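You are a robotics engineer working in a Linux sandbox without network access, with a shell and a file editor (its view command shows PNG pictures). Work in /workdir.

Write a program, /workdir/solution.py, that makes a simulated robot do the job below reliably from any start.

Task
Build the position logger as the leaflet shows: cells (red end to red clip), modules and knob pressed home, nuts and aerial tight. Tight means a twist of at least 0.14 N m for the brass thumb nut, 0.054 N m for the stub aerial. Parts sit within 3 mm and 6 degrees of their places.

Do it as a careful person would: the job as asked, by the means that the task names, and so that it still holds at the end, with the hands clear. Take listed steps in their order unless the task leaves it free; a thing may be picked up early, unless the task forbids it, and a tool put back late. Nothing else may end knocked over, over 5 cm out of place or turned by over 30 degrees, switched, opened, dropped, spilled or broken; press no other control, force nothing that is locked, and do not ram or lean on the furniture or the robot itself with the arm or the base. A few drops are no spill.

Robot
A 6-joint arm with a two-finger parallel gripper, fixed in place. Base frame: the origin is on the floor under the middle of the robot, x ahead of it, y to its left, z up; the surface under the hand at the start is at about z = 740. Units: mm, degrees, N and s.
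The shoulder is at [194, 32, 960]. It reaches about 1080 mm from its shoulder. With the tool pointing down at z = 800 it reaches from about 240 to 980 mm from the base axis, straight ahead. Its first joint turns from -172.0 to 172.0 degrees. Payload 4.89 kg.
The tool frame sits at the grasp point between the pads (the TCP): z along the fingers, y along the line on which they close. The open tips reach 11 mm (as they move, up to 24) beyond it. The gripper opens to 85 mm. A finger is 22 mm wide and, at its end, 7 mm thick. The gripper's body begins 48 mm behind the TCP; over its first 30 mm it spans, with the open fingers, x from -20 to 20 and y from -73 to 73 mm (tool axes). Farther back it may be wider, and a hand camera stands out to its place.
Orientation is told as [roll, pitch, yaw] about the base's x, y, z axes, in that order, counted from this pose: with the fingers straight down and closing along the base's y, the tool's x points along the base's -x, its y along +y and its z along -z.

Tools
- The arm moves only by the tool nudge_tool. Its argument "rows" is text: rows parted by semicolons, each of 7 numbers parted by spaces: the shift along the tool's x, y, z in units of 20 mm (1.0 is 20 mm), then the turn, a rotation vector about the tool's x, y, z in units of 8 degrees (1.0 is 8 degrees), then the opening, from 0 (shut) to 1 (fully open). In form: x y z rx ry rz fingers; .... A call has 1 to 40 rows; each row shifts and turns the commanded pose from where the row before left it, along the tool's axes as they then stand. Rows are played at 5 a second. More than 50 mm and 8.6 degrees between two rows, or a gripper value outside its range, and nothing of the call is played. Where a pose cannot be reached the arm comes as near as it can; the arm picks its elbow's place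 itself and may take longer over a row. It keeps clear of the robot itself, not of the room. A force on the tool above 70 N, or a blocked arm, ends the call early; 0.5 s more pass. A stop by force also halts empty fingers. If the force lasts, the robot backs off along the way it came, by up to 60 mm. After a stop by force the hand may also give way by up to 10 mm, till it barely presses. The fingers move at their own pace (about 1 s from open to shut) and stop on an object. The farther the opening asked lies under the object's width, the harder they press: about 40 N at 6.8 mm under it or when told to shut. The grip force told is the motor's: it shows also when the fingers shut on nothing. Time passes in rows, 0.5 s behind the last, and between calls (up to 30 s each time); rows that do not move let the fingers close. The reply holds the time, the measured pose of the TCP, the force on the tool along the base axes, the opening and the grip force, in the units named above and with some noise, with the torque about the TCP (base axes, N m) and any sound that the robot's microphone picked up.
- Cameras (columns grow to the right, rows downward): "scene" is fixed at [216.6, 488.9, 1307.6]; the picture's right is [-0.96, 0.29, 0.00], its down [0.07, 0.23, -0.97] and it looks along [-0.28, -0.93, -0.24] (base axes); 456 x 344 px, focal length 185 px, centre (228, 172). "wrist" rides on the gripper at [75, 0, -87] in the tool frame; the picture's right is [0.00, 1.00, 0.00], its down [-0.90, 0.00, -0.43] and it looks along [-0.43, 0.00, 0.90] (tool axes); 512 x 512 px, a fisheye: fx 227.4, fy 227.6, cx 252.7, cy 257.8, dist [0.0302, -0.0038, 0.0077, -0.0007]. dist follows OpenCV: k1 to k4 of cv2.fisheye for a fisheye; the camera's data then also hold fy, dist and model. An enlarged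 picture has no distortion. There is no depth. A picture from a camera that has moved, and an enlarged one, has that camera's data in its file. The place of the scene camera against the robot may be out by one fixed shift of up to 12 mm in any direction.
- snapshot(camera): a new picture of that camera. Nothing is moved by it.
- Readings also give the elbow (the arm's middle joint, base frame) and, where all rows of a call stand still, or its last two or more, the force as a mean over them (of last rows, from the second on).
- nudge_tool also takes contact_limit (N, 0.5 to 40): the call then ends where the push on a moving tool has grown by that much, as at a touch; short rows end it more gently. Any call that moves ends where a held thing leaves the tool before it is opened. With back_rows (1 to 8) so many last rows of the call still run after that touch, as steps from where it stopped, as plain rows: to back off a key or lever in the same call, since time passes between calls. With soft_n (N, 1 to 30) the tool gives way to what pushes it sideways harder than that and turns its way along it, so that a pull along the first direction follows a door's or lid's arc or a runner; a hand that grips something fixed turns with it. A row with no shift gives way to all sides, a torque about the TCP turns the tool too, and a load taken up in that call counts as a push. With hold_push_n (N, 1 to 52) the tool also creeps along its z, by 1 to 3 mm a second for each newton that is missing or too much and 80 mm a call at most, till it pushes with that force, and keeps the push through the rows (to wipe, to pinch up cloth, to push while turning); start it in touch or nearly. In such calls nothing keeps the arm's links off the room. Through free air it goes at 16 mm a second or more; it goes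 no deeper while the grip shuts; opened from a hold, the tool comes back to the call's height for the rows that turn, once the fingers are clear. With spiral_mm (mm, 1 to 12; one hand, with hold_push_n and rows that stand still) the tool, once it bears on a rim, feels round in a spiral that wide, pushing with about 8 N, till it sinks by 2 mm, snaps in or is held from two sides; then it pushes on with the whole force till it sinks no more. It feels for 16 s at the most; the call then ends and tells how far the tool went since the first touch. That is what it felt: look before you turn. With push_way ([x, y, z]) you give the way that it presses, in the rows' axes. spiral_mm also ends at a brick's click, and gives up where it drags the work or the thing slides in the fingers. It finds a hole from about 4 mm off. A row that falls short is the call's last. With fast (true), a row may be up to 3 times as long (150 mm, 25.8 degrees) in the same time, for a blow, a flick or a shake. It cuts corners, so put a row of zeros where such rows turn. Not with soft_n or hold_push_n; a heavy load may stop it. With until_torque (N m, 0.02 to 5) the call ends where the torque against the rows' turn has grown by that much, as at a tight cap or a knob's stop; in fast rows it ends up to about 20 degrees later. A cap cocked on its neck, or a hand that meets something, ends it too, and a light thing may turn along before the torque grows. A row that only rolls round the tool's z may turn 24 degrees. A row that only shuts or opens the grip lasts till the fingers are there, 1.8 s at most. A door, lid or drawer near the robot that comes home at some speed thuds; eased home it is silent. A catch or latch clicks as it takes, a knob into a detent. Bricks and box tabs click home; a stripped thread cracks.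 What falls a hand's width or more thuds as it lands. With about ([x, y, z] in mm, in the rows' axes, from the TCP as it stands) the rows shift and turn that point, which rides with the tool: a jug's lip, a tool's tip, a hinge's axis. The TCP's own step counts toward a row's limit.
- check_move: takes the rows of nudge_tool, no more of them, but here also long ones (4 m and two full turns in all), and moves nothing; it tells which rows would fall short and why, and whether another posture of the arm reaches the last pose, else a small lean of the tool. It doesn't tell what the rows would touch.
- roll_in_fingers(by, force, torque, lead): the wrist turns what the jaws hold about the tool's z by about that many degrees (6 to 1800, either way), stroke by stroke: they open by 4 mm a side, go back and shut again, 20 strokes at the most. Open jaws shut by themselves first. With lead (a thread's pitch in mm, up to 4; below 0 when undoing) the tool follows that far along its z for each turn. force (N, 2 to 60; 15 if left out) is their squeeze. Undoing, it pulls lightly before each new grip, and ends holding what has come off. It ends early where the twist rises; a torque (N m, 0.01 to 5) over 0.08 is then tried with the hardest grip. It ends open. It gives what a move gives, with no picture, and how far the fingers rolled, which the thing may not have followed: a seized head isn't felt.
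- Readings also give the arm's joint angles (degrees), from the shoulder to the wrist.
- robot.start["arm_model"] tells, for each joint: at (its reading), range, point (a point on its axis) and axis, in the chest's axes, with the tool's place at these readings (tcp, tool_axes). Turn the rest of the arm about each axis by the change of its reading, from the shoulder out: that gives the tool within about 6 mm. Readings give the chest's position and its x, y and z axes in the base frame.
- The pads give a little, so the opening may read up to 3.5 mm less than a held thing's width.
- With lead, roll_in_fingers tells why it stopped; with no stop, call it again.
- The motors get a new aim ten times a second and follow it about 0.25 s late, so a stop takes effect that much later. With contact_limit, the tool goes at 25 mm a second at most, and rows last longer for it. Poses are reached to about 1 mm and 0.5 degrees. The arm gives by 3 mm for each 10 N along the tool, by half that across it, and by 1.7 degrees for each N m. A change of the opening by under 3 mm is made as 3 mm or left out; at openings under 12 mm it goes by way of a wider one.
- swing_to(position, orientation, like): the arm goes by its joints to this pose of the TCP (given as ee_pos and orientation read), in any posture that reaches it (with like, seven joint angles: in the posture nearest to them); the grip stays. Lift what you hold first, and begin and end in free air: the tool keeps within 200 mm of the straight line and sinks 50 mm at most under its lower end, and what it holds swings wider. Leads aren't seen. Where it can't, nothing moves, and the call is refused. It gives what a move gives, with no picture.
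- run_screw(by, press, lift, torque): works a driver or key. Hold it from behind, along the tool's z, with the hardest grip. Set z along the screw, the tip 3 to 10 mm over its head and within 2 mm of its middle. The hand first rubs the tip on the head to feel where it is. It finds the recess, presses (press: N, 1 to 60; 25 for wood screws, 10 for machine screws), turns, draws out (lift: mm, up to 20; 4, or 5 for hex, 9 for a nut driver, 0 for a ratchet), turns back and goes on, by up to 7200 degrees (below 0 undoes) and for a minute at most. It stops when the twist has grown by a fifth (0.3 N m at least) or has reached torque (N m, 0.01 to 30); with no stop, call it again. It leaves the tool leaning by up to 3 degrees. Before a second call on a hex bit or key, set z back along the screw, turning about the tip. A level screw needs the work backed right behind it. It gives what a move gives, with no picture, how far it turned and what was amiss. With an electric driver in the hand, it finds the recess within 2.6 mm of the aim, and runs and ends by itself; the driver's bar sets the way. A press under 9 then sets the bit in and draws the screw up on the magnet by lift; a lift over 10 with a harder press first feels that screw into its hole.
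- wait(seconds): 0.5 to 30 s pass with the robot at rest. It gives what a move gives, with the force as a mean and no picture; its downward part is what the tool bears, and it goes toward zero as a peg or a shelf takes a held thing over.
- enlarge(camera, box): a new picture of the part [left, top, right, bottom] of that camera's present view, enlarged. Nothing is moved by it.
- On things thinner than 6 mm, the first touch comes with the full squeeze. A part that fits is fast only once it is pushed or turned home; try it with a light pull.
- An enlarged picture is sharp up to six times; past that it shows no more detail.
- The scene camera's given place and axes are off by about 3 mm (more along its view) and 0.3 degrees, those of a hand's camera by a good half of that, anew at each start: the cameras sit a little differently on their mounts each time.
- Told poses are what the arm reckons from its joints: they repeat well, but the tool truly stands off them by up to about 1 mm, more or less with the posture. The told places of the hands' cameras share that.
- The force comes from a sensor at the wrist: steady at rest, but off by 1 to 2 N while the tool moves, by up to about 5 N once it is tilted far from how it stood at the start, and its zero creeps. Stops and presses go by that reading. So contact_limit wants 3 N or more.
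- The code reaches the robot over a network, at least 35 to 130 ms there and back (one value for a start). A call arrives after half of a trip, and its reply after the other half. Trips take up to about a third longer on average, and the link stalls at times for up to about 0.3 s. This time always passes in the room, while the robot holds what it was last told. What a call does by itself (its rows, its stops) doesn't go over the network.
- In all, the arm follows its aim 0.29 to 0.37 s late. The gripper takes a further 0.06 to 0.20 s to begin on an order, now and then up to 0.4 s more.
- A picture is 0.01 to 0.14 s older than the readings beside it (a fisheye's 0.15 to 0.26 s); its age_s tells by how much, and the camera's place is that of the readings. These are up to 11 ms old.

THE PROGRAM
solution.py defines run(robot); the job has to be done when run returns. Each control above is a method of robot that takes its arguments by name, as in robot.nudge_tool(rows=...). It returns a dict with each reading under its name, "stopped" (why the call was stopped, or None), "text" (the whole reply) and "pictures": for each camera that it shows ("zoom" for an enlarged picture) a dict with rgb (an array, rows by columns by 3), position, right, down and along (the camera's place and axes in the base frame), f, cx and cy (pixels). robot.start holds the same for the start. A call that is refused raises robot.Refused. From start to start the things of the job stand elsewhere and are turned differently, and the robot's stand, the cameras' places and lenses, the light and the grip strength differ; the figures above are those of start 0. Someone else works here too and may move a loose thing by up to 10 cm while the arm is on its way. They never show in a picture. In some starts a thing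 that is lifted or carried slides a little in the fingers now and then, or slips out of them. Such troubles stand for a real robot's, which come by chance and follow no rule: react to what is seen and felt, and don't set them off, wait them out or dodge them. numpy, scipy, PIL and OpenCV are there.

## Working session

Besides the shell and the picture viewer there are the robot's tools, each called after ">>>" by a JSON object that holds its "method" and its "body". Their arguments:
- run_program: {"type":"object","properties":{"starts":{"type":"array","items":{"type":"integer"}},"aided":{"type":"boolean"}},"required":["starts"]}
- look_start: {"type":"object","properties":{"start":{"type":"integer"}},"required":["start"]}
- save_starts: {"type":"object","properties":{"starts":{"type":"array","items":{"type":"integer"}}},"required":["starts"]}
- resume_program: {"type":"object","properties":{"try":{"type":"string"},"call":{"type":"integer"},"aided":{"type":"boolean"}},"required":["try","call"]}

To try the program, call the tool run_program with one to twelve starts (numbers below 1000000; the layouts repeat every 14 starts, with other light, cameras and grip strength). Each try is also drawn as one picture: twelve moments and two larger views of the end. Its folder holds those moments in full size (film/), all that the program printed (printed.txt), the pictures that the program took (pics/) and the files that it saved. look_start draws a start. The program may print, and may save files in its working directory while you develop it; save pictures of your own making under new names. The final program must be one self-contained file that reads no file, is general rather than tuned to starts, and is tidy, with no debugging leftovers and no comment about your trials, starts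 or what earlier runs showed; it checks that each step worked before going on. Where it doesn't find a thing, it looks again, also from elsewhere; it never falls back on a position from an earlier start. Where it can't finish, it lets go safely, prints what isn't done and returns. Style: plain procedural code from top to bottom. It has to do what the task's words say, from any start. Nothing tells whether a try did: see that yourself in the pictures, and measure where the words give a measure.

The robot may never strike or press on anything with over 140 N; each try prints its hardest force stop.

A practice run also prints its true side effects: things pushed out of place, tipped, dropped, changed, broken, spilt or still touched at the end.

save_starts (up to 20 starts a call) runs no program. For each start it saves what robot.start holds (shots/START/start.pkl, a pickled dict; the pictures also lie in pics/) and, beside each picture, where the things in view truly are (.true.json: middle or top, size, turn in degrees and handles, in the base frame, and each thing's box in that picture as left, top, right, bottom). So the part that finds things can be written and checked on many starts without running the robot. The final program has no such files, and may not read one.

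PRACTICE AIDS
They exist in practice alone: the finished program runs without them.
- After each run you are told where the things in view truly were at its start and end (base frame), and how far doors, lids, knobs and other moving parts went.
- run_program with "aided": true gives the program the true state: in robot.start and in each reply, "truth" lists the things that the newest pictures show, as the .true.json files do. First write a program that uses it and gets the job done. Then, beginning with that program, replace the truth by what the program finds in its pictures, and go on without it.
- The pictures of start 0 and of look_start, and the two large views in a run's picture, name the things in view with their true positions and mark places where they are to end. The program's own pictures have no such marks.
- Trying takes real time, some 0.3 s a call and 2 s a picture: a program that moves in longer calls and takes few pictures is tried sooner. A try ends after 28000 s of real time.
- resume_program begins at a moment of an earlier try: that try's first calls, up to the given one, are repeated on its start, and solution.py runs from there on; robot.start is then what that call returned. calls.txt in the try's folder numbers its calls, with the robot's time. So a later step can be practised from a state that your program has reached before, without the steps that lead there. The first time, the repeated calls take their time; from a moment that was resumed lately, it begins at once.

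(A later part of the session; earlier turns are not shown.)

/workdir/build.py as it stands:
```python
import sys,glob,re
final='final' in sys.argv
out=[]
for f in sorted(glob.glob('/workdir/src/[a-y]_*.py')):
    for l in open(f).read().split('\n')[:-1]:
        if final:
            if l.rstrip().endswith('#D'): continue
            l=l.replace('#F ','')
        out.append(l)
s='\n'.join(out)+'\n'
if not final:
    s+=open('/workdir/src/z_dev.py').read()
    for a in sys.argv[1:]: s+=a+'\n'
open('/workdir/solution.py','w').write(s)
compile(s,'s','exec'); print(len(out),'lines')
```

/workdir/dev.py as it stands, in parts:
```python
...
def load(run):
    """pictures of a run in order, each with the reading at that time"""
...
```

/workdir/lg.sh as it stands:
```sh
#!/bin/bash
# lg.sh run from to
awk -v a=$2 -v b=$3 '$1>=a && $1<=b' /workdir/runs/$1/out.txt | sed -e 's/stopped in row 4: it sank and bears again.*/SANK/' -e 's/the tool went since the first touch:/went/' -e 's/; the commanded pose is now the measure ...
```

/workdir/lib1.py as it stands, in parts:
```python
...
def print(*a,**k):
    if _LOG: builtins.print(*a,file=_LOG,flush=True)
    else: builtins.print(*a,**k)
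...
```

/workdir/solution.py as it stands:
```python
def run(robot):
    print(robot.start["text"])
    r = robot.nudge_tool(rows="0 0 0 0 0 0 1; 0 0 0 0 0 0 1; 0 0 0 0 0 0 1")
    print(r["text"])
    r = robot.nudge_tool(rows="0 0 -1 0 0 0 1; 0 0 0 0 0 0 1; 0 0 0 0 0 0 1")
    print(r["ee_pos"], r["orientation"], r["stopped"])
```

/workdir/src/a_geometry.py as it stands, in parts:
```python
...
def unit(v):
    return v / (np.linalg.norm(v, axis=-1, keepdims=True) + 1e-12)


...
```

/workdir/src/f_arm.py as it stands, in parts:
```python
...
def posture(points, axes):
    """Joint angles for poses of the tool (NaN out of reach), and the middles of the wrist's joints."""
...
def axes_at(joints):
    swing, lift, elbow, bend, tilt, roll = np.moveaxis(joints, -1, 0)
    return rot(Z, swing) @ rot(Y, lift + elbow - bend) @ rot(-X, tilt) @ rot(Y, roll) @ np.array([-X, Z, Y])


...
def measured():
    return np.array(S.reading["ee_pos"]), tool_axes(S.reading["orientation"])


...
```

```bash
cd /workdir && python - <<'E'
import pickle,glob
for s in sorted(glob.glob('shots/*/start.pkl'),key=lambda p:int(p.split('/')[1])):
    d=pickle.load(open(s,'rb'))
    print(s,d['ee_pos'],d['chest position'],d['joint angles'])
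print(d['arm_model'])
E
grep -h "!! off" runs/015_*/out.txt | wc -l; grep -h "!! off" runs/015_*/out.txt | awk '{print}' | cut -c1-150 | head -70
```

```text
shots/0/start.pkl [321.8, -523.0, 1002.6] [0.0, 0.0, 959.8] [-76.7, 13.4, 0.0, 95.7, 109.2, 90.0, -76.7]
shots/1/start.pkl [583.6, -65.9, 1009.6] [-0.0, -0.1, 960.0] [-21.9, 5.6, 0.0, 104.0, 109.6, 90.1, -21.9]
shots/2/start.pkl [414.4, -342.1, 1020.2] [0.2, 0.1, 960.0] [-59.8, 0.2, 0.0, 108.0, 108.2, 90.0, -59.8]
shots/3/start.pkl [316.1, -491.9, 1063.7] [-0.0, 0.1, 959.9] [-76.5, 7.2, 0.0, 93.9, 101.2, 90.0, -76.6]
shots/4/start.pkl [320.0, -550.4, 1005.1] [-0.0, 0.0, 960.2] [-77.4, 16.6, 0.0, 91.3, 107.8, 90.1, -77.4]
shots/5/start.pkl [174.5, -460.8, 1085.7] [-0.1, -0.0, 960.1] [-92.6, -4.5, 0.0, 102.8, 98.4, 89.7, -92.5]
shots/6/start.pkl [325.9, -355.5, 1005.4] [-0.0, 0.1, 960.0] [-70.9, -6.1, 0.0, 116.3, 110.3, 89.9, -70.7]
shots/7/start.pkl [-30.0, -559.4, 1055.7] [0.1, 0.1, 959.9] [-112.8, 9.1, 0.0, 92.9, 102.0, 90.0, -112.8]
shots/8/start.pkl [526.4, -270.5, 1081.7] [0.0, 0.0, 959.9] [-44.5, 4.7, 0.0, 94.1, 98.8, 90.0, -44.5]
shots/9/start.pkl [451.0, -96.1, 1006.9] [-0.1, 0.2, 960.0] [-33.3, -12.5, 0.0, 121.2, 108.8, 90.0, -33.3]
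shots/10/start.pkl [505.6, -87.4, 1035.5] [0.0, 0.1, 959.8] [-28.3, -5.9, 0.0, 111.4, 105.5, 90.0, -28.3]
shots/11/start.pkl [613.0, -170.4, 1056.1] [-0.1, 0.1, 960.2] [-30.5, 10.7, 0.0, 91.0, 101.7, 90.0, -30.6]
shots/12/start.pkl [349.3, 402.6, 1001.9] [-0.1, -0.0, 959.9] [38.6, 1.6, 0.0, 109.5, 111.0, 90.0, 38.5]
shots/13/start.pkl [310.1, -448.8, 1027.5] [0.2, -0.2, 960.0] [-76.0, 2.8, 0.0, 104.2, 107.1, 89.9, -76.1]
{'at': [-76.03, 2.84, 0.0, 104.22, 107.13, 89.95, -76.1], 'range': [[-170.0, 170.0], [-95.0, 112.0], [0.0, 0.0], [2.0, 164.0], [-66.0, 273.0], [-170.0, 170.0], [-175.0, 175.0]], 'point': [[60.0, 0.0, 0.0], [193.9, 33.3, 0.0], [193.9, 33.3, 0.0], [71.9, -18.8, 424.5], [162.3, -382.4, 309.5], [285.6, -351.8, 309.5], [309.8, -448.9, 209.6]], 'axis': [[0.0, 0.0, 1.0], [0.9704, 0.2413, 0.0], [0.0, 0.0, 0.0], [0.9704, 0.2413, 0.0], [-0.9704, -0.2413, 0.0], [-0.2413, 0.9704, -0.0011], [0.0012, -0.0008, -1.0]], 'slides': [False, False, False, False, False, False, False], 'tcp': [310.0, -449.0, 67.5], 'tool_axes': [[-1.0, -0.0012, -0.0012], [-0.0012, 1.0, -0.0008], [0.0012, -0.0008, -1.0]]}
67
1040 2248s !! off [ -6.39  -7.28 -18.81] [-105.6, 7.3, 0.0, 146.0, 125.5, 55.3, 37.8] 
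1042 2253s !! off [ -5.79  -7.38 -41.61] [-105.8, 8.0, 0.0, 146.1, 126.2, 55.4, 37.7] 
1043 2254s !! off [ -5.79  -7.38 -41.61] [-105.8, 8.0, 0.0, 146.1, 126.2, 55.4, 37.7] 
1044 2255s !! off [ -5.79  -7.38 -41.61] [-105.8, 8.0, 0.0, 146.1, 126.2, 55.4, 37.7] 
1045 2256s !! off [ -5.79  -7.38 -41.61] [-105.8, 8.0, 0.0, 146.1, 126.2, 55.4, 37.7] 
1046 2257s !! off [ -5.49  -7.28 -40.51] [-105.8, 8.2, 0.0, 146.1, 126.4, 55.4, 37.7] 
1048 2260s !! off [-0.2 -0.1 10.9] [-105.8, 8.0, 0.0, 146.1, 126.2, 55.4, 37.7] 
1049 2260s !! off [-0.75  0.38 10.57] [-69.7, -4.1, 0.0, 149.2, 153.2, 94.5, 29.5] 
1051 2264s !! off [-0.45 -0.07 11.28] [-70.6, 11.2, 0.0, 123.7, 115.2, 95.5, -15.3] 
1053 2268s !! off [-0.08 -0.21 11.67] [-88.2, -6.5, 0.0, 148.7, 143.8, 80.3, -78.9] 
1055 2270s !! off [-0.08  0.09 11.01] [-88.2, -8.2, 0.0, 148.1, 141.5, 80.4, -78.9] 
1056 2272s !! off [-0.41  0.51 11.08] [-101.2, 9.6, 0.0, 154.5, 157.5, 60.5, -102.6] 
1047 2138s !! off [203.41 183.15  49.47] [-109.6, 30.5, 0.0, 132.6, 131.4, 35.9, 53.4] 
1050 2146s !! off [153.11 182.55   0.29] [-103.0, 32.7, 0.0, 133.4, 143.1, 32.9, 63.8] 
1051 2148s !! off [161.51 182.65   8.29] [-104.1, 32.3, 0.0, 133.4, 141.2, 33.3, 62.0] 
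1052 2149s !! off [183.61 182.95  30.47] [-107.0, 31.3, 0.0, 133.1, 136.0, 34.6, 57.3] 
1053 2150s !! off [ 27.78 -14.12  85.98] [-109.7, 30.8, 0.0, 135.6, 131.9, 34.0, 47.7] 
1055 2151s !! off [ 70.25 -39.68  88.79] [-109.7, 30.8, 0.0, 135.6, 131.9, 34.0, 47.7] 
1057 2152s !! off [30.06 30.27 58.08] [-93.4, 21.0, 0.0, 128.7, 139.9, 55.8, 122.5] 
1059 2156s !! off [-11.97 -18.35  18.99] [-92.4, 37.0, 0.0, 148.0, 212.6, 54.4, 175.6] 
1128 2451s !! off [ -6.59  -8.79 -18.49] [-105.8, 6.3, 0.0, 146.7, 122.6, 56.5, 34.4] 
1130 2456s !! off [ -5.39  -7.59 -40.21] [-106.0, 7.3, 0.0, 146.7, 123.5, 56.6, 34.2] 
1131 2457s !! off [ -5.39  -7.59 -40.21] [-106.0, 7.3, 0.0, 146.7, 123.5, 56.6, 34.2] 
1132 2458s !! off [ -5.39  -7.59 -40.21] [-106.0, 7.3, 0.0, 146.7, 123.5, 56.6, 34.2] 
1133 2459s !! off [ -5.39  -7.59 -40.21] [-106.0, 7.3, 0.0, 146.7, 123.5, 56.6, 34.2] 
1134 2460s !! off [ -5.39  -7.59 -40.11] [-105.9, 7.5, 0.0, 146.4, 123.1, 56.7, 34.3] 
157 287s !! off [-50.75 -17.74   7.05] [-110.3, -20.7, 0.0, 144.4, 91.3, 78.1, -126.8] 
423 769s !! off [1.  0.3 5.2] [-53.9, 78.4, 0.0, 16.2, 100.9, 96.1, -128.9] 
424 770s !! off [0.9  0.4  5.94] [-53.9, 77.9, 0.0, 15.1, 99.3, 96.1, -128.9] 
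433 784s !! off [-0.49  0.85  4.37] [-62.7, 33.7, 0.0, 77.2, 104.2, 102.1, -62.0] 
435 786s !! off [0.54 0.85 4.67] [-67.2, 50.9, 0.0, 47.4, 92.6, 102.6, -66.6] 
437 789s !! off [0.09 0.65 4.98] [-63.3, 58.4, 0.0, 33.9, 90.1, 93.1, -63.3] 
439 791s !! off [0.01 0.87 4.47] [-53.9, 46.5, 0.0, 54.6, 92.9, 100.9, -53.0] 
451 806s !! off [0.29 0.8  4.37] [-40.0, 50.4, 0.0, 47.0, 86.7, 98.5, -39.1] 
453 809s !! off [0.85 1.18 4.71] [-48.6, 62.0, 0.0, 25.8, 81.9, 96.3, -48.2] 
455 812s !! off [0.68 1.13 5.35] [-61.7, 62.7, 0.0, 30.3, 98.2, 79.9, -61.3] 
457 814s !! off [0.98 0.6  5.02] [-64.1, 54.0, 0.0, 56.6, 115.5, 82.1, -57.7] 
459 819s !! off [1.05 0.35 4.84] [-59.8, 66.1, 0.0, 29.0, 89.4, 90.9, -8.5] 
461 822s !! off [0.95 0.4  4.62] [-57.0, 54.5, 0.0, 56.2, 117.6, 96.1, 38.6] 
463 824s !! off [0.48 0.5  4.49] [-53.8, 48.4, 0.0, 66.2, 121.6, 96.0, 38.5] 
465 827s !! off [0.83 0.53 4.69] [-56.5, 64.2, 0.0, 30.6, 83.9, 91.5, -8.5] 
467 829s !! off [0.99 0.73 4.19] [-61.3, 48.0, 0.0, 66.4, 119.2, 81.9, -58.2] 
469 832s !! off [1.48 0.67 5.24] [-58.9, 70.2, 0.0, 24.7, 99.7, 82.1, -56.3] 
471 836s !! off [0.86 0.57 5.34] [-55.6, 70.1, 0.0, 22.4, 96.6, 89.3, -8.6] 
473 838s !! off [0.54 0.5  5.24] [-52.3, 70.6, 0.0, 24.3, 101.8, 96.2, 39.3] 
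475 841s !! off [0.67 0.5  5.11] [-52.7, 72.8, 0.0, 19.8, 99.5, 96.2, 39.4] 
477 844s !! off [0.76 0.22 5.21] [-56.0, 70.0, 0.0, 21.0, 95.2, 89.3, -8.3] 
479 847s !! off [0.7  0.39 5.21] [-59.2, 72.7, 0.0, 19.5, 96.9, 82.0, -56.4] 
481 850s !! off [0.7  0.39 5.47] [-59.2, 72.7, 0.0, 19.1, 96.5, 82.0, -56.4] 
482 852s !! off [ 1.18 -0.36  4.8 ] [-59.5, 80.0, 0.0, 13.5, 98.3, 76.3, -36.6] 
624 1155s !! off [ 1.91 -2.29  3.6 ] [-65.2, 52.3, 0.0, 58.6, 115.4, 82.5, -57.8] 
626 1159s !! off [ 1.49 -2.61  3.33] [-60.9, 63.7, 0.0, 32.7, 90.4, 91.2, -8.7] 
628 1162s !! off [ 2.14 -2.59  3.5 ] [-58.1, 52.5, 0.0, 58.8, 118.2, 96.2, 38.6] 
630 1164s !! off [ 2.17 -2.79  4.08] [-66.7, 70.5, 0.0, 27.7, 86.1, 72.7, 55.8] 
632 1170s !! off [ 1.89 -2.89  3.26] [-66.7, 71.8, 0.0, 29.0, 88.6, 72.7, 55.7] 
780 1434s !! off [2.6  2.2  2.58] [-55.5, 40.5, 0.0, 83.5, 124.4, 90.1, 32.1] 
781 1435s !! off [2.8  2.1  2.52] [-55.5, 39.3, 0.0, 82.9, 122.7, 90.1, 32.1] 
782 1436s !! off [4.73 3.18 2.39] [-51.5, 22.3, 0.0, 93.3, 122.8, 95.8, 38.1] 
784 1438s !! off [2.08 3.3  2.97] [-55.8, 47.1, 0.0, 45.0, 71.8, 93.9, -10.3] 
786 1441s !! off [2.91 5.03 2.19] [-66.4, 22.5, 0.0, 92.0, 118.2, 81.5, -66.2] 
788 1444s !! off [2.59 3.35 2.34] [-54.8, 36.3, 0.0, 72.3, 100.9, 101.1, -55.6] 
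790 1447s !! off [3.   7.29 1.72] [-77.5, 22.5, 0.0, 110.5, 136.9, 81.4, -65.6] 
792 1450s !! off [2.56 6.46 2.43] [-68.9, 38.2, 0.0, 78.7, 96.8, 94.5, -11.6] 
794 1453s !! off [3.8  6.7  2.42] [-67.3, 23.0, 0.0, 111.1, 141.6, 95.3, 33.9] 
796 1456s !! off [3.5  6.6  2.35] [-67.3, 22.7, 0.0, 110.9, 141.2, 95.3, 33.9] 
797 1458s !! off [2.98 6.58 2.08] [-71.0, 32.1, 0.0, 103.8, 135.5, 90.2, 32.4] 
799 1461s !! off [2.98 6.58 1.95] [-71.0, 34.0, 0.0, 104.3, 138.1, 90.2, 32.4] 
```

```bash
cd /workdir && python build.py >/dev/null && cp solution.py v/dev_base.py && cat >> solution.py <<'E'

def run(robot):
    import pickle
    prepare_min(robot)
    rng = np.random.default_rng(int(abs(robot.start["ee_pos"][0]) * 10))
    out = []
    f = open("out.txt", "w")
    while len(out) < 260:
        n = 2000
        r = rng.uniform(200, 480, n); h = np.radians(rng.uniform(-110, 60, n))
        pts = np.c_[60 + r * np.cos(h), r * np.sin(h), rng.uniform(750, 950, n)]
        axes = rot(Z, rng.uniform(0, 360, n)) @ rot(Y, rng.uniform(0, 62, n)) @ rot(Z, rng.uniform(0, 360, n)) @ DOWN
        j, w = posture(pts, axes)
        ok = ((j > JOINT_RANGES[0]) & (j < JOINT_RANGES[1])).all(-1) & (np.hypot(*np.moveaxis(w[..., 0, :2] - SHOULDER[:2], -1, 0)) > 270) & (w[..., 2] > 860).all(-1)
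        ok &= (np.hypot(*np.moveaxis(w[..., 0, :2] - SHOULDER[:2], -1, 0)) < 460)
        for p, a, jj in list(zip(pts[ok], axes[ok], j[ok]))[:60]:
            start = posture(S.point, S.axes)[0]
            share = np.linspace(0, 1, 9)[1:, None]
            turns = axes_at(start + (jj - start) * share)
            far = SHOULDER + unit((p - SHOULDER) * [1, 1, 0]) * 620; far[2] = p[2] + 50
            path = [(S.point + (far - S.point) * s, t) for s, t in zip(share, turns)] + [(p, a)]
            rows = []; P, A = S.point, S.axes
            for q, b in path:
                rows.append(np.r_[(q - P) @ A / 20, Rotation.from_matrix(A.T @ b).as_rotvec(degrees=True) / 8, 1]); P, A = q, b
            try:
                t = robot.check_move(rows="; ".join(" ".join(f"{v:.4f}" for v in row) for row in rows))
            except robot.Refused as e:
                t = {"text": "REF " + str(e)}
            if len(out) < 2: print({k: v for k, v in t.items()})
            out.append((p, a, jj, t["text"]))
            print(p.round(), jj.round(), t["text"].replace("\n", " | "), file=f, flush=True)
    pickle.dump(out, open("probe.pkl", "wb"))


def prepare_min(robot):
    S.robot, S.reading = robot, robot.start
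    S.point, S.axes = measured()
E
```

```text
(no output)
```

>>> {"method": "run_program", "body": {"starts": [2,6]}}

```text
start 2: the program ran to its end; ended at 26 s after 300 calls; force stops 0; side effects: none; picture: runs/017_start2/film.png
truly, at the start (base frame, mm): white pillar middle [379.0, -469.0, 762.0], turned 83.0 degrees; white pillar middle [378.0, -440.0, 762.0], turned 37.0 degrees; white pillar middle [323.0, -401.0, 762.0], turned -145.0 degrees; white pillar middle [326.0, -628.0, 762.0], turned 180.0 degrees; clear cover middle [445.0, -195.0, 774.0], turned 0.0 degrees; yellow lithium cell middle [384.0, -340.0, 759.0], turned -90.0 degrees; yellow lithium cell middle [338.0, -340.0, 759.0], turned 90.0 degrees; controller module middle [609.0, -672.0, 747.0], turned -116.0 degrees; compass module middle [464.0, -542.0, 757.0], turned 102.0 degrees; receiver module middle [284.0, -623.0, 748.0], turned 37.0 degrees; radio module middle [435.0, -732.0, 747.0], turned -134.0 degrees; charger module middle [606.0, -601.0, 749.0], turned -9.0 degrees; screen module middle [600.0, -728.0, 747.0], turned 36.0 degrees; encoder module middle [501.0, -625.0, 759.0], turned -70.0 degrees; brass thumb nut middle [275.0, -282.0, 750.0], turned -87.0 degrees; brass thumb nut middle [277.0, -432.0, 750.0], turned -89.0 degrees
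truly, at the end (base frame, mm): white pillar middle [379.0, -469.0, 762.0], turned 83.0 degrees; white pillar middle [378.0, -440.0, 762.0], turned 37.0 degrees; white pillar middle [323.0, -401.0, 762.0], turned -145.0 degrees; white pillar middle [326.0, -628.0, 762.0], turned 180.0 degrees; clear cover middle [445.0, -195.0, 774.0], turned 0.0 degrees; yellow lithium cell middle [384.0, -340.0, 759.0], turned -90.0 degrees; yellow lithium cell middle [338.0, -340.0, 759.0], turned 90.0 degrees; controller module middle [609.0, -672.0, 747.0], turned -116.0 degrees; compass module middle [464.0, -542.0, 757.0], turned 102.0 degrees; receiver module middle [284.0, -623.0, 748.0], turned 37.0 degrees; radio module middle [435.0, -732.0, 747.0], turned -134.0 degrees; charger module middle [606.0, -601.0, 749.0], turned -9.0 degrees; screen module middle [600.0, -728.0, 747.0], turned 36.0 degrees; encoder module middle [501.0, -625.0, 759.0], turned -70.0 degrees; brass thumb nut middle [275.0, -282.0, 750.0], turned -87.0 degrees; brass thumb nut middle [277.0, -432.0, 750.0], turned -89.0 degrees
{'stopped': None, 'text': 'every row is in reach', 'every row is in reach': '', 'pictures': {}}
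{'stopped': None, 'text': 'every row is in reach', 'every row is in reach': '', 'pictures': {}}

start 6: the program ran to its end; ended at 39 s after 300 calls; force stops 0; side effects: none; picture: runs/017_start6/film.png
truly, at the start (base frame, mm): white pillar middle [354.0, -428.0, 762.0], turned 56.0 degrees; white pillar middle [457.0, -405.0, 762.0], turned 39.0 degrees; white pillar middle [447.0, -454.0, 762.0], turned 127.0 degrees; white pillar middle [673.0, -522.0, 752.0], turned -25.0 degrees; clear cover middle [495.0, -195.0, 774.0], turned 0.0 degrees; yellow lithium cell middle [434.0, -340.0, 759.0], turned -90.0 degrees; yellow lithium cell middle [353.0, -254.0, 759.0], turned -114.0 degrees; controller module middle [623.0, -707.0, 758.0], turned 106.0 degrees; receiver module middle [365.0, -634.0, 758.0], turned 99.0 degrees; radio module middle [576.0, -641.0, 757.0], turned -85.0 degrees; charger module middle [317.0, -580.0, 747.0], turned 138.0 degrees; screen module middle [544.0, -740.0, 747.0], turned 3.0 degrees; encoder module middle [483.0, -742.0, 756.0], turned -44.0 degrees; brass thumb nut middle [349.0, -391.0, 757.0], turned 155.0 degrees; brass thumb nut middle [331.0, -338.0, 750.0], turned 100.0 degrees; brass thumb nut middle [387.0, -316.0, 757.0], turned -135.0 degrees
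truly, at the end (base frame, mm): white pillar middle [354.0, -428.0, 762.0], turned 56.0 degrees; white pillar middle [457.0, -405.0, 762.0], turned 39.0 degrees; white pillar middle [447.0, -454.0, 762.0], turned 127.0 degrees; white pillar middle [673.0, -522.0, 752.0], turned -25.0 degrees; clear cover middle [495.0, -195.0, 774.0], turned 0.0 degrees; yellow lithium cell middle [434.0, -340.0, 759.0], turned -90.0 degrees; yellow lithium cell middle [353.0, -254.0, 759.0], turned -114.0 degrees; controller module middle [623.0, -707.0, 758.0], turned 106.0 degrees; receiver module middle [365.0, -634.0, 758.0], turned 99.0 degrees; radio module middle [576.0, -641.0, 757.0], turned -85.0 degrees; charger module middle [317.0, -580.0, 747.0], turned 138.0 degrees; screen module middle [544.0, -740.0, 747.0], turned 3.0 degrees; encoder module middle [483.0, -742.0, 756.0], turned -44.0 degrees; brass thumb nut middle [349.0, -391.0, 757.0], turned 155.0 degrees; brass thumb nut middle [331.0, -338.0, 750.0], turned 100.0 degrees; brass thumb nut middle [387.0, -316.0, 757.0], turned -135.0 degrees
{'stopped': None, 'text': 'every row is in reach', 'every row is in reach': '', 'pictures': {}}
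{'stopped': None, 'text': 'every row is in reach', 'every row is in reach': '', 'pictures': {}}
```

```bash
cd /workdir && cat runs/017_start*/out.txt | grep -vc "every row is in reach"; cat runs/017_start*/out.txt | grep -v "every row is in reach" | cut -c1-330 | head -40
```

```text
103
[ -20. -281.  889.] [-115.    8.  122.   90.  112.  111.] would fall short: row 9 (row 9: the arm would meet the robot's body; short by 210.0 mm and 0.0 degrees; another posture of the arm reaches the last pose)
[ -51. -405.  935.] [-121.   -2.  123.  116.   95. -109.] would fall short: row 7, 8, 9 (row 7: the arm would meet the robot's body; short by 9.0 mm and 0.0 degrees; no clear posture reaches the last pose from here; it does with the tool turned by [13.0, 8.0, 1.0] degrees about the base axes)
[ 159. -284.  943.] [-109.  -17.  132.   94.   78.  -68.] would fall short: row 9 (row 9: the arm would meet the robot's body; short by 27.0 mm and 0.0 degrees; no clear posture reaches the last pose from here; it does with the tool turned by [-11.0, 10.0, -1.0] degrees about the base axes)
[  51. -323.  943.] [-116.  -23.  138.  117.   90.  125.] would fall short: row 9 (row 9: the arm would meet the robot's body; short by 117.0 mm and 0.0 degrees; no clear posture reaches the last pose from here; it does with the tool turned by [-14.0, 4.0, 0.0] degrees about the base axes)
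[ 113. -408.  810.] [-120.   12.  154.  178.   61.  -23.] would fall short: row 9 (row 9: the arm would meet the robot's body; short by 104.0 mm and 0.0 degrees; no clear posture reaches the last pose from here; it does with the tool turned by [4.0, 27.0, -11.0] degrees about the base axes)
[ -82. -399.  757.] [-142.   21.  136.  146.   68.  -90.] would fall short: row 6, 7, 8, 9 (row 6: the arm would meet the robot's body; short by 61.0 mm and 6.0 degrees; no clear posture reaches the last pose from here)
[  55. -224.  932.] [-116.  -29.  141.   99.   99.   56.] would fall short: row 9 (row 9: the arm would meet the robot's body; short by 131.0 mm and 0.0 degrees; no clear posture reaches the last pose from here; it does with the tool turned by [-9.0, -12.0, -3.0] degrees about the base axes)
[373.  13. 853.] [-23. -13. 148. 136.  90. 167.] would fall short: row 8, 9 (row 8: joint 6 at its end (1 is at the shoulder); short by 8.0 mm and 3.0 degrees; another posture of the arm reaches the last pose)
[ -25. -256.  945.] [-139.  -26.  137.  100.   89.   85.] would fall short: row 7, 8, 9 (row 7: the arm would meet the robot's body; short by 45.0 mm and 17.0 degrees; no clear posture reaches the last pose from here; it does with the tool turned by [-11.0, 10.0, -1.0] degrees about the base axes)
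[  91. -293.  791.] [-111.   -1.  156.  154.   90.  167.] would fall short: row 8, 9 (row 8: joint 6 at its end (1 is at the shoulder); short by 9.0 mm and 6.0 degrees; another posture of the arm reaches the last pose)
[  10. -436.  873.] [-142.    4.  151.  159.   42.  148.] would fall short: row 6, 7, 8, 9 (row 6: the arm would meet the robot's body; short by 17.0 mm and 9.0 degrees; no clear posture reaches the last pose from here; it does with the tool turned by [-13.0, -24.0, 13.0] degrees about the base axes)
[ -52. -403.  848.] [-138.    1.  146.  155.   69. -158.] would fall short: row 6, 7, 8, 9 (row 6: the arm would meet the robot's body; short by 14.0 mm and 1.0 degrees; no clear posture reaches the last pose from here)
[ 282. -223.  840.] [-106.   -6.  151.  112.   55.  153.] would fall short: row 8, 9 (row 8: joint 6 at its end (1 is at the shoulder); short by 10.0 mm and 13.0 degrees; another posture of the arm reaches the last pose)
[ 100. -450.  884.] [-122.    6.  154.  188.   55.  148.] would fall short: row 9 (row 9: the arm would meet the robot's body; short by 116.0 mm and 0.0 degrees; no clear posture reaches the last pose from here; it does with the tool turned by [-1.0, 11.0, -10.0] degrees about the base axes)
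[ 126. -370.  870.] [-130.   -4.  145.  119.   50. -110.] would fall short: row 8, 9 (row 8: the arm would meet the robot's body; short by 10.0 mm and 2.0 degrees; no clear posture reaches the last pose from here)
[  42. -241.  789.] [-126.   14.  136.  107.   92.  116.] would fall short: row 9 (row 9: the arm would meet the robot's body; short by 252.0 mm and 0.0 degrees; no clear posture reaches the last pose from here)
[ -31. -355.  851.] [-123.   -0.  137.  131.   94.  -69.] would fall short: row 7, 8, 9 (row 7: the arm would meet the robot's body; short by 30.0 mm and 3.0 degrees; no clear posture reaches the last pose from here; it does with the tool turned by [5.0, 29.0, 3.0] degrees about the base axes)
[  47. -280.  770.] [-149.   25.  139.  105.   66. -125.] would fall short: row 7, 8, 9 (row 7: the arm would meet the robot's body; short by 36.0 mm and 7.0 degrees; no clear posture reaches the last pose from here; it does with the tool turned by [12.0, -19.0, 20.0] degrees about the base axes)
[  86. -326.  934.] [-135.   -8.  132.   85.   62.  -33.] would fall short: row 8, 9 (row 8: the arm would meet the robot's body; short by 47.0 mm and 14.0 degrees; no clear posture reaches the last pose from here)
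[  82. -221.  880.] [-133.    2.  134.   82.   82.  -60.] would fall short: row 9 (row 9: the arm would meet the robot's body; short by 287.0 mm and 0.0 degrees; no clear posture reaches the last pose from here)
[ -27. -369.  910.] [-120.  -13.  146.  152.   95. -123.] would fall short: row 8, 9 (row 8: the arm would meet the robot's body; short by 12.0 mm and 1.0 degrees; no clear posture reaches the last pose from here; it does with the tool turned by [-2.0, 29.0, -7.0] degrees about the base axes)
[  -0. -427.  811.] [-119.   11.  140.  159.   85.   -1.] would fall short: row 8, 9 (row 8: the arm would meet the robot's body; short by 58.0 mm and 12.0 degrees; no clear posture reaches the last pose from here; it does with the tool turned by [7.0, 13.0, -2.0] degrees about the base axes)
[ 227. -137.  888.] [-106.  -12.  144.   81.   75.   60.] would fall short: row 9 (row 9: the arm would meet the robot's body; short by 18.0 mm and 0.0 degrees; no clear posture reaches the last pose from here; it does with the tool turned by [13.0, -1.0, 8.0] degrees about the base axes)
[425. -41. 896.] [  5.  12. 138. 140. 148.  66.] would fall short: row 8, 9 (row 8: the arm would meet the robot's body; short by 17.0 mm and 5.0 degrees; no clear posture reaches the last pose from here; it does with the tool turned by [-9.0, 7.0, -10.0] degrees about the base axes)
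[ -30. -262.  929.] [-139.  -21.  137.  102.   89.  -84.] would fall short: row 7, 8, 9 (row 7: the arm would meet the robot's body; short by 59.0 mm and 6.0 degrees; no clear posture reaches the last pose from here)
[  20. -262.  837.] [-145.  -19.  153.  119.   76.  113.] would fall short: row 7, 8, 9 (row 7: the arm would meet the robot's body; short by 49.0 mm and 23.0 degrees; no clear posture reaches the last pose from here; it does with the tool turned by [-2.0, 15.0, -2.0] degrees about the base axes)
[ -38. -270.  880.] [-112.  -10.  147.  135.  120.  -61.] would fall short: row 8, 9 (row 8: the arm would meet the robot's body; short by 45.0 mm and 5.0 degrees; no clear posture reaches the last pose from here; it does with the tool turned by [-8.0, 11.0, 7.0] degrees about the base axes)
[ -16. -219.  832.] [-116.   20.  127.   89.  117.  -84.] would fall short: row 9 (row 9: the arm would meet the robot's body; short by 188.0 mm and 0.0 degrees; no clear posture reaches the last pose from here; it does with the tool turned by [-7.0, 6.0, 12.0] degrees about the base axes)
[ 100. -247.  771.] [-93.  11. 145. 132. 110. -54.] would fall short: row 9 (row 9: the arm would meet the robot's body; short by 19.0 mm and 0.0 degrees; no clear posture reaches the last pose from here)
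[  55. -438.  774.] [-125.   21.  131.  134.   63. -144.] would fall short: row 8, 9 (row 8: the arm would meet the robot's body; short by 65.0 mm and 6.0 degrees; no clear posture reaches the last pose from here)
[  90. -257.  885.] [-113.  -15.  140.  106.   91.  142.] would fall short: row 9 (row 9: the arm would meet the robot's body; short by 74.0 mm and 0.0 degrees; no clear posture reaches the last pose from here; it does with the tool turned by [-13.0, 7.0, 1.0] degrees about the base axes)
[ 114. -354.  852.] [-134.   -3.  147.  119.   51.  -97.] would fall short: row 8, 9 (row 8: the arm would meet the robot's body; short by 29.0 mm and 6.0 degrees; no clear posture reaches the last pose from here)
[184. 171. 874.] [ -9. -13. 145.  87.  77.  95.] would fall short: row 9 (row 9: the arm would meet the robot's body; short by 6.0 mm and 0.0 degrees; no clear posture reaches the last pose from here; it does with the tool turned by [5.0, 14.0, 1.0] degrees about the base axes)
[  63. -260.  914.] [-151.  -15.  141.   81.   67.   -8.] would fall short: row 7, 8, 9 (row 7: the arm would meet the robot's body; short by 41.0 mm and 14.0 degrees; no clear posture reaches the last pose from here)
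[   6. -288.  849.] [-120.   -6.  141.  122.   99.   90.] would fall short: row 9 (row 9: the arm would meet the robot's body; short by 302.0 mm and 0.0 degrees; no clear posture reaches the last pose from here; it does with the tool turned by [-29.0, -8.0, -2.0] degrees about the base axes)
[ 117. -407.  846.] [-125.    6.  139.  127.   53.   25.] would fall short: row 8, 9 (row 8: the arm would meet the robot's body; short by 15.0 mm and 6.0 degrees; no clear posture reaches the last pose from here; it does with the tool turned by [22.0, 13.0, 16.0] degrees about the base axes)
[  17. -263.  917.] [-127.  -27.  143.  110.   93.  151.] would fall short: row 8, 9 (row 8: the arm would meet the robot's body; short by 43.0 mm and 23.0 degrees; no clear posture reaches the last pose from here; it does with the tool turned by [-12.0, -9.0, -1.0] degrees about the base axes)
[  26. -333.  808.] [-129.    4.  141.  127.   78. -164.] would fall short: row 7, 8, 9 (row 7: the arm would meet the robot's body; short by 8.0 mm and 1.0 degrees; no clear posture reaches the last pose from here; it does with the tool turned by [23.0, 16.0, 10.0] degrees about the base axes)
[ 116. -228.  776.] [-93.   3. 154. 146. 106. -89.] would fall short: row 9 (row 9: the arm would meet the robot's body; short by 45.0 mm and 0.0 degrees; no clear posture reaches the last pose from here)
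[   8. -198.  947.] [-130.  -27.  137.   90.  102.   68.] would fall short: row 7, 8, 9 (row 7: the arm would meet the robot's body; short by 15.0 mm and 5.0 degrees; no clear posture reaches the last pose from here; it does with the tool turned by [-13.0, -7.0, -4.0] degrees about the base axes)
```

```bash
cd /workdir && cat > t22.py <<'E'
import pickle,glob,numpy as np,cv2
exec(open('v/dev_base.py').read())
P=[x for f in glob.glob('runs/017_*/probe.pkl') for x in pickle.load(open(f,'rb'))]
img=np.full((900,900,3),255,np.uint8)
def px(p): return (int(450-p[1]*0.8),int(600-p[0]*0.8))
for k in range(-500,600,100):
    cv2.line(img,px((k,-600)),px((k,600)),(230,230,230)); cv2.line(img,px((-600,k)),px((700,k)),(230,230,230))
cv2.circle(img,px((0,0)),4,(0,0,0),-1)
for p,a,j,t in P:
    ok='every row' in t; body='body' in t
    if not ok and not body: continue
    w=posture(p,a)[1]
    pts=[p,p+a@CAMERA,w[0],w[1],w[2]]
    if ok:
        for q in pts: cv2.circle(img,px(q),2,(0,160,0),-1)
    else:
        cv2.circle(img,px(p),3,(0,0,255),-1); cv2.line(img,px(p),px(w[0]),(180,180,255)); cv2.line(img,px(w[0]),px(w[1]),(255,180,180)); cv2.line(img,px(w[2]),px(w[1]),(255,180,180))
cv2.imwrite('/tmp/body.png',img)
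E
python t22.py; ls runs/017_start2/ runs/017_start2/film
```

```text
runs/017_start2/:
calls.txt
film
film.png
out.txt
pics
printed.txt
probe.pkl
solution.py

runs/017_start2/film:
00_0s.png
01_5s.png
02_5s.png
03_10s.png
04_10s.png
05_15s.png
06_15s.png
07_20s.png
08_20s.png
09_25s.png
10_25s.png
11_26s.png
```

View /tmp/body.png

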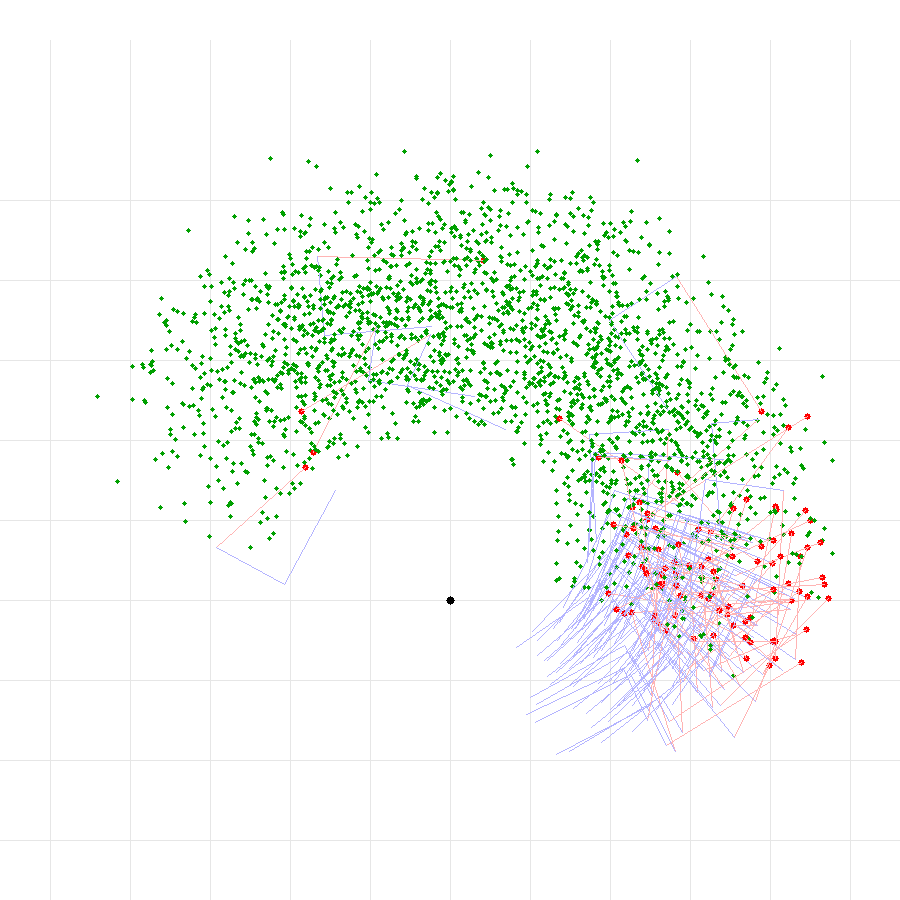

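View /workdir/runs/015_start2/film.png

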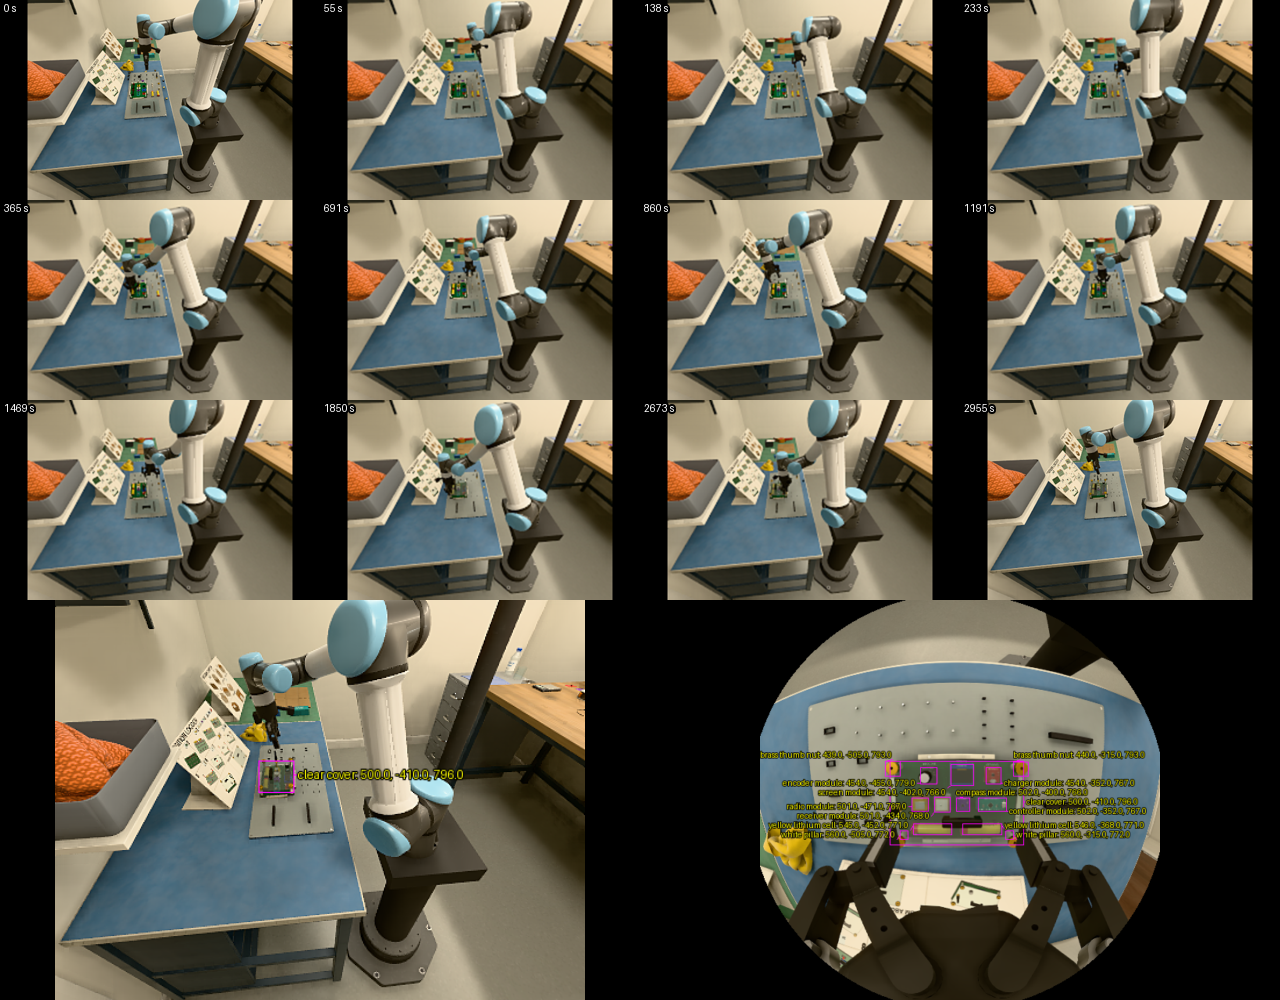

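```bash
cd /workdir && cat > t22.py <<'E'
import pickle,glob,numpy as np,cv2
exec(open('v/dev_base.py').read())
def segs(p,a):
    j,w=posture(p,a); sw=np.radians(j[0]); ahead=np.array([np.cos(sw),np.sin(sw),0]); side=np.cross(Z,ahead)
    el=SHOULDER+425*(np.sin(np.radians(j[1]))*ahead+np.cos(np.radians(j[1]))*Z)
    s=np.linspace(0,1,12)[:,None]
    return dict(upper=SHOULDER+138*side+(el-SHOULDER)*s, fore=el+(w[2]-el)*s+7*side, w12=w[2]+(w[1]-w[2])*s, w01=w[1]+(w[0]-w[1])*s, tool=w[0]+(p-w[0])*s, cam=(p+a@CAMERA)[None])
for f in sorted(glob.glob('runs/017_*/probe.pkl')):
    P=[x for x in pickle.load(open(f,'rb')) if 'every row' in x[3] or 'body' in x[3]]
    bad=np.array(['body' in x[3] for x in P]); G=[segs(x[0],x[1]) for x in P]
    pts=np.array([np.concatenate([g[k] for k in ('fore','w12','w01','tool','cam')]) for g in G])
    res=[]
    for cx in range(-250,120,10):
        for cy in range(-450,-50,10):
            d=np.linalg.norm(pts[...,:2]-[cx,cy],axis=-1).min(1)
            for r in range(40,260,5): res.append((((d<r)!=bad).sum(),cx,cy,r))
    res.sort(); print(f,bad.sum(),len(bad),res[:8])
    _,cx,cy,r=res[0]; d=np.linalg.norm(pts[...,:2]-[cx,cy],axis=-1).min(1)
    for i in np.flatnonzero((d<r)!=bad): print(bad[i],d[i].round(),P[i][0].round(),P[i][2].round(),P[i][3][:90])
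E
python t22.py
```

```text
runs/017_start2/probe.pkl 53 297 [(np.int64(10), -100, -190, 105), (np.int64(10), -90, -190, 95), (np.int64(10), -80, -170, 90), (np.int64(10), -80, -150, 75), (np.int64(10), -70, -170, 80), (np.int64(10), -70, -160, 85), (np.int64(10), -70, -150, 65), (np.int64(10), -60, -170, 70)]
True 318.0 [425. -41. 896.] [  5.  12. 138. 140. 148.  66.] would fall short: row 8, 9 (row 8: the arm would meet the robot's body; short by 17.0 mm a
True 156.0 [ 100. -247.  771.] [-93.  11. 145. 132. 110. -54.] would fall short: row 9 (row 9: the arm would meet the robot's body; short by 19.0 mm and 
False 92.0 [  80. -362.  870.] [-110.    1.  129.  114.   88.  -65.] every row is in reach
True 222.0 [184. 171. 874.] [ -9. -13. 145.  87.  77.  95.] would fall short: row 9 (row 9: the arm would meet the robot's body; short by 6.0 mm and 0
True 152.0 [ 116. -228.  776.] [-93.   3. 154. 146. 106. -89.] would fall short: row 9 (row 9: the arm would meet the robot's body; short by 45.0 mm and 
True 143.0 [  21. -266.  766.] [-86.  33. 154. 179. 142. 122.] would fall short: row 9 (row 9: the arm would meet the robot's body; short by 24.0 mm and 
True 246.0 [235. 186. 896.] [-24. -19. 147.  83.  64.  26.] would fall short: row 9 (row 9: the arm would meet the robot's body; short by 15.0 mm and 
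False 79.0 [ 135. -279.  927.] [-113.   11.  118.   68.   79.  131.] every row is in reach
False 98.0 [ -10. -305.  800.] [-109.   16.  131.  117.  115.  -25.] every row is in reach
True 184.0 [  89. -229.  761.] [-85.  29. 131. 106. 121. 105.] would fall short: row 9 (row 9: the arm would meet the robot's body; short by 32.0 mm and 
runs/017_start6/probe.pkl 44 297 [(np.int64(6), -180, -170, 180), (np.int64(6), -170, -170, 170), (np.int64(6), -60, -130, 80), (np.int64(6), -50, -130, 70), (np.int64(7), -220, -180, 210), (np.int64(7), -210, -180, 200), (np.int64(7), -200, -180, 190), (np.int64(7), -200, -180, 195)]
True 186.0 [ 230. -447.  882.] [-107.   35.  155.  240.   48.  -35.] would fall short: row 9 (row 9: the arm would meet the robot's body; short by 8.0 mm and 0
True 227.0 [ 178. -185.  821.] [-94. -12. 150. 117.  91. -67.] would fall short: row 9 (row 9: the arm would meet the robot's body; short by 4.0 mm and 0
True 337.0 [ 235. -390.  856.] [ -57.   23.  133.  154.  146. -108.] would fall short: row 9 (row 9: the arm would meet the robot's body; short by 194.0 mm and
True 232.0 [ -73. -407.  793.] [ -98.   40.  136.  185.  150. -117.] would fall short: row 8, 9 (row 8: the arm would meet the robot's body; short by 27.0 mm a
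False 176.0 [  20. -258.  932.] [-110.    3.  121.   79.  111.  -58.] every row is in reach
True 181.0 [  74. -404.  938.] [-108.   -8.  130.  124.   90. -105.] would fall short: row 9 (row 9: the arm would meet the robot's body; short by 12.0 mm and 
```

```bash
cd /workdir && ./lg.sh 015_start2 500 680 200; echo; for s in 0 1 2 4 5 6 7; do echo start $s; grep -h "TROUBLE" runs/015_start$s/out.txt | cut -c1-110; done
```

```text
504 920s gap 21.90 F [1.3, -0.5, 1.1] 
507 925s in hand controller slide 0.06 y 0.60 turn 0.11 edge 0.44 gap 21.90 [o054]
514 935s touch [ 0.95 -0.83 7.83] F [0.7, -0.5, 1.6] gap 21.90 
515 946s spiral [-0.55 -1.53 5.23] F [2.8, -0.6, 1.8] gap 21.90 went [-1.0, 1.4, -2.6] SANK
516 948s push 20 [-0.05 -1.63 3.93] F [-0.7, 3.0, 19.5] gap 21.90 
517 951s push 32 [-0.15 -1.33 -0.27] F [-3.5, 6.1, 30.1] gap 21.90 heard: snap 
518 953s unload [-0.05 -1.33 -0.27] F [0.6, -0.4, 1.0] gap 21.90 
527 965s seated controller [ 0.21 -0.7 -0.63] turned 0.88 edge 0.50 col 1.83 snap True [o055]
527 965s STEP 6 encoder real 1143 
535 976s id encoder [215. 1.1 758.5] tilt 109 s711 e0.51 c0.97 lead 27 [o056]
535 976s set down: tilt 82.50 lean -22.50 room 3.18 at [ 211. -106. 750.] 
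535 976s pick lean 4.39 width 26.00 opening 34.00 cost 0.40 grasp [18.09 0. 6.3 ] 
542 987s gap 26.10 F [1.8, -0.7, 1.2] 
543 988s set down: tilt 82.50 lean -22.50 room 3.16 at [ 211. -106. 750.] 
545 992s in hand encoder slide 2.78 y -0.11 turn -0.28 edge 0.49 gap 26.10 [o057]
545 992s set down: tilt 82.22 lean -22.50 room 6.40 at [ 211. -106. 750.] 
547 994s in hand encoder slide 0.13 y -0.04 turn 0.06 edge 0.51 gap 26.10 [o058]
548 997s down -0.17 None [2.1, 2.6, 3.5] 
557 1009s id encoder [ 212. -113. 758.2] tilt 110 s640 e0.50 c0.89 lead 35 [o059]
557 1009s set down: tilt 0.00 lean 60.00 room 3.12 at [207. -47. 750.] 
557 1009s pick lean 49.87 width 26.00 opening 34.00 cost 5.58 grasp [23.14 0. 24.51] 
559 1014s TROUBLE encoder the fingers met something on their way down 
567 1025s id encoder [ 212. -112.9 758.2] tilt 110 s688 e0.52 c0.96 lead 34 [o060]
567 1025s set down: tilt 0.00 lean 60.00 room 3.12 at [207. -47. 750.] 
567 1025s pick lean 49.59 width 26.00 opening 34.00 cost 8.95 grasp [23.14 0. 24.51] 
569 1032s TROUBLE encoder the fingers met something on their way down 
577 1043s id encoder [ 212.1 -112.8 758.2] tilt 110 s698 e0.53 c0.95 lead 28 [o061]
577 1043s set down: tilt 15.00 lean -45.00 room 7.74 at [207. -47. 750.] 
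577 1043s pick lean 49.60 width 26.00 opening 34.00 cost 5.57 grasp [23.14 0. 24.51] 
579 1049s TROUBLE encoder the fingers met something on their way down 
588 1062s id encoder [ 212. -113. 758.6] tilt 110 s698 e0.54 c0.92 lead 32 [o062]
588 1062s set down: tilt 15.00 lean 60.00 room 4.37 at [207. -47. 750.] 
588 1062s pick lean 34.52 width 26.00 opening 34.00 cost 6.61 grasp [23.88 0. 17.55] 
593 1071s gap 26.10 F [-0.4, -3.5, 0.7] 
594 1073s set down: tilt 15.00 lean 60.00 room 4.34 at [ 211. -106. 750.] 
596 1080s in hand encoder slide 3.42 y 0.12 turn -0.37 edge 0.53 gap 26.10 [o063]
596 1080s set down: tilt 45.37 lean 30.00 room 4.36 at [ 211. -106. 750.] 
598 1083s in hand encoder slide 0.27 y 0.51 turn -2.19 edge 0.34 gap 26.10 [o064]
600 1086s down 6.15 touch [0.2, -2.8, 0.1] 
600 1086s set down: tilt 45.37 lean 30.00 room 4.36 at [207. -47. 750.] 
602 1088s in hand encoder slide -0.12 y 0.27 turn -2.80 edge 0.37 gap 26.10 [o065]
604 1094s down 6.35 touch [-0.4, -2.7, 0.8] 
613 1106s id encoder [194.6 -34.2 759.6] tilt 103 s551 e0.48 c0.65 lead 3 [o066]
619 1114s id encoder [195. -34.2 759.4] tilt 103 s545 e0.52 c0.54 lead 3 [o067]
619 1114s set down: tilt 7.50 lean -45.00 room 2.48 at [204. 16. 750.] 
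619 1114s pick lean 50.56 width 26.00 opening 34.00 cost 4.21 grasp [-16.44 0. 23.77] 
626 1132s gap 26.10 F [2.7, 1.8, 0.8] 
627 1133s set down: tilt 7.50 lean -45.00 room 2.14 at [207. -47. 750.] 
629 1139s in hand encoder slide -0.24 y 0.23 turn 0.19 edge 0.43 gap 26.10 [o068]
630 1142s down -0.74 None [1.1, -3.4, 3.6] 
639 1154s id encoder [205.7 -47.5 769.1] tilt 1 s873 e0.52 c1.07 lead 107 [o069]
639 1154s pick lean 0.00 width 26.00 opening 34.00 cost 0.48 grasp [ 0. 0. 29.67] 
646 1167s gap 26.10 F [1.1, -1.2, 1.0] 
649 1173s in hand encoder slide 0.12 y 0.28 turn 0.89 edge 0.45 gap 26.10 [o070]
654 1181s touch [ 0.08 -0.77 8.18] F [1.7, -0.6, 1.7] gap 26.10 
655 1191s spiral [-0.12 -0.07 5.88] F [0.5, -0.7, 1.7] gap 26.10 went [0.6, 0.3, -2.0] SANK
656 1194s push 20 [0.38 0.03 5.38] F [-1.3, 4.0, 19.3] gap 26.10 
657 1196s push 32 [0.18 0.13 0.38] F [-3.0, 6.9, 31.8] gap 26.10 heard: snap 
658 1198s unload [0.18 0.13 0.38] F [1.4, -0.7, 0.7] gap 26.10 
667 1210s seated encoder [ 0.18 0.28 -0.46] turned 0.58 edge 0.46 col 1.16 snap True [o071]
667 1210s STEP 7 screen real 1391 
675 1221s id screen [317.9 100.4 746.3] tilt 37 s1031 e0.67 c0.52 lead 537 [o072]
675 1221s set down: tilt 0.00 lean -37.50 room 2.87 at [207. -47. 750.] 
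675 1221s pick lean 0.74 width 35.00 opening 43.00 cost 1.11 grasp [ 0. 12.72 27.73] 
680 1230s gap 34.80 F [0.7, -0.1, 0.9] 

start 0
452 774s TROUBLE encoder the part left the fingers 
664 1126s TROUBLE pillar the part has slid in the fingers 
709 1199s TROUBLE pillar the part has slid in the fingers 
734 1235s TROUBLE pillar the part has slid in the fingers 
762 1276s TROUBLE pillar the part has slid in the fingers 
789 1315s TROUBLE pillar the part has slid in the fingers 
837 1392s TROUBLE pillar the part has slid in the fingers 
start 1
659 1153s TROUBLE pillar the part has slid in the fingers 
723 1247s TROUBLE pillar the part has slid in the fingers 
1046 2258s TROUBLE nut the fingers did not close on the part 
1203 2779s TROUBLE aerial the aerial is not in its seat 
start 2
344 606s TROUBLE receiver the part has slid in the fingers 
369 657s TROUBLE receiver the part has slid in the fingers 
391 703s TROUBLE receiver the part has slid in the fingers 
559 1014s TROUBLE encoder the fingers met something on their way down 
569 1032s TROUBLE encoder the fingers met something on their way down 
579 1049s TROUBLE encoder the fingers met something on their way down 
1060 2160s TROUBLE nut the fingers met something on their way down 
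1134 2462s TROUBLE nut the fingers did not close on the part 
start 4
667 1160s TROUBLE pillar the part has slid in the fingers 
696 1204s TROUBLE pillar the part has slid in the fingers 
start 5
421 767s TROUBLE controller the part left the fingers 
578 1049s TROUBLE encoder the encoder did not enter its seat 
878 1612s TROUBLE pillar the part has slid in the fingers 
start 6
389 693s TROUBLE controller the controller did not enter its seat 
start 7
```

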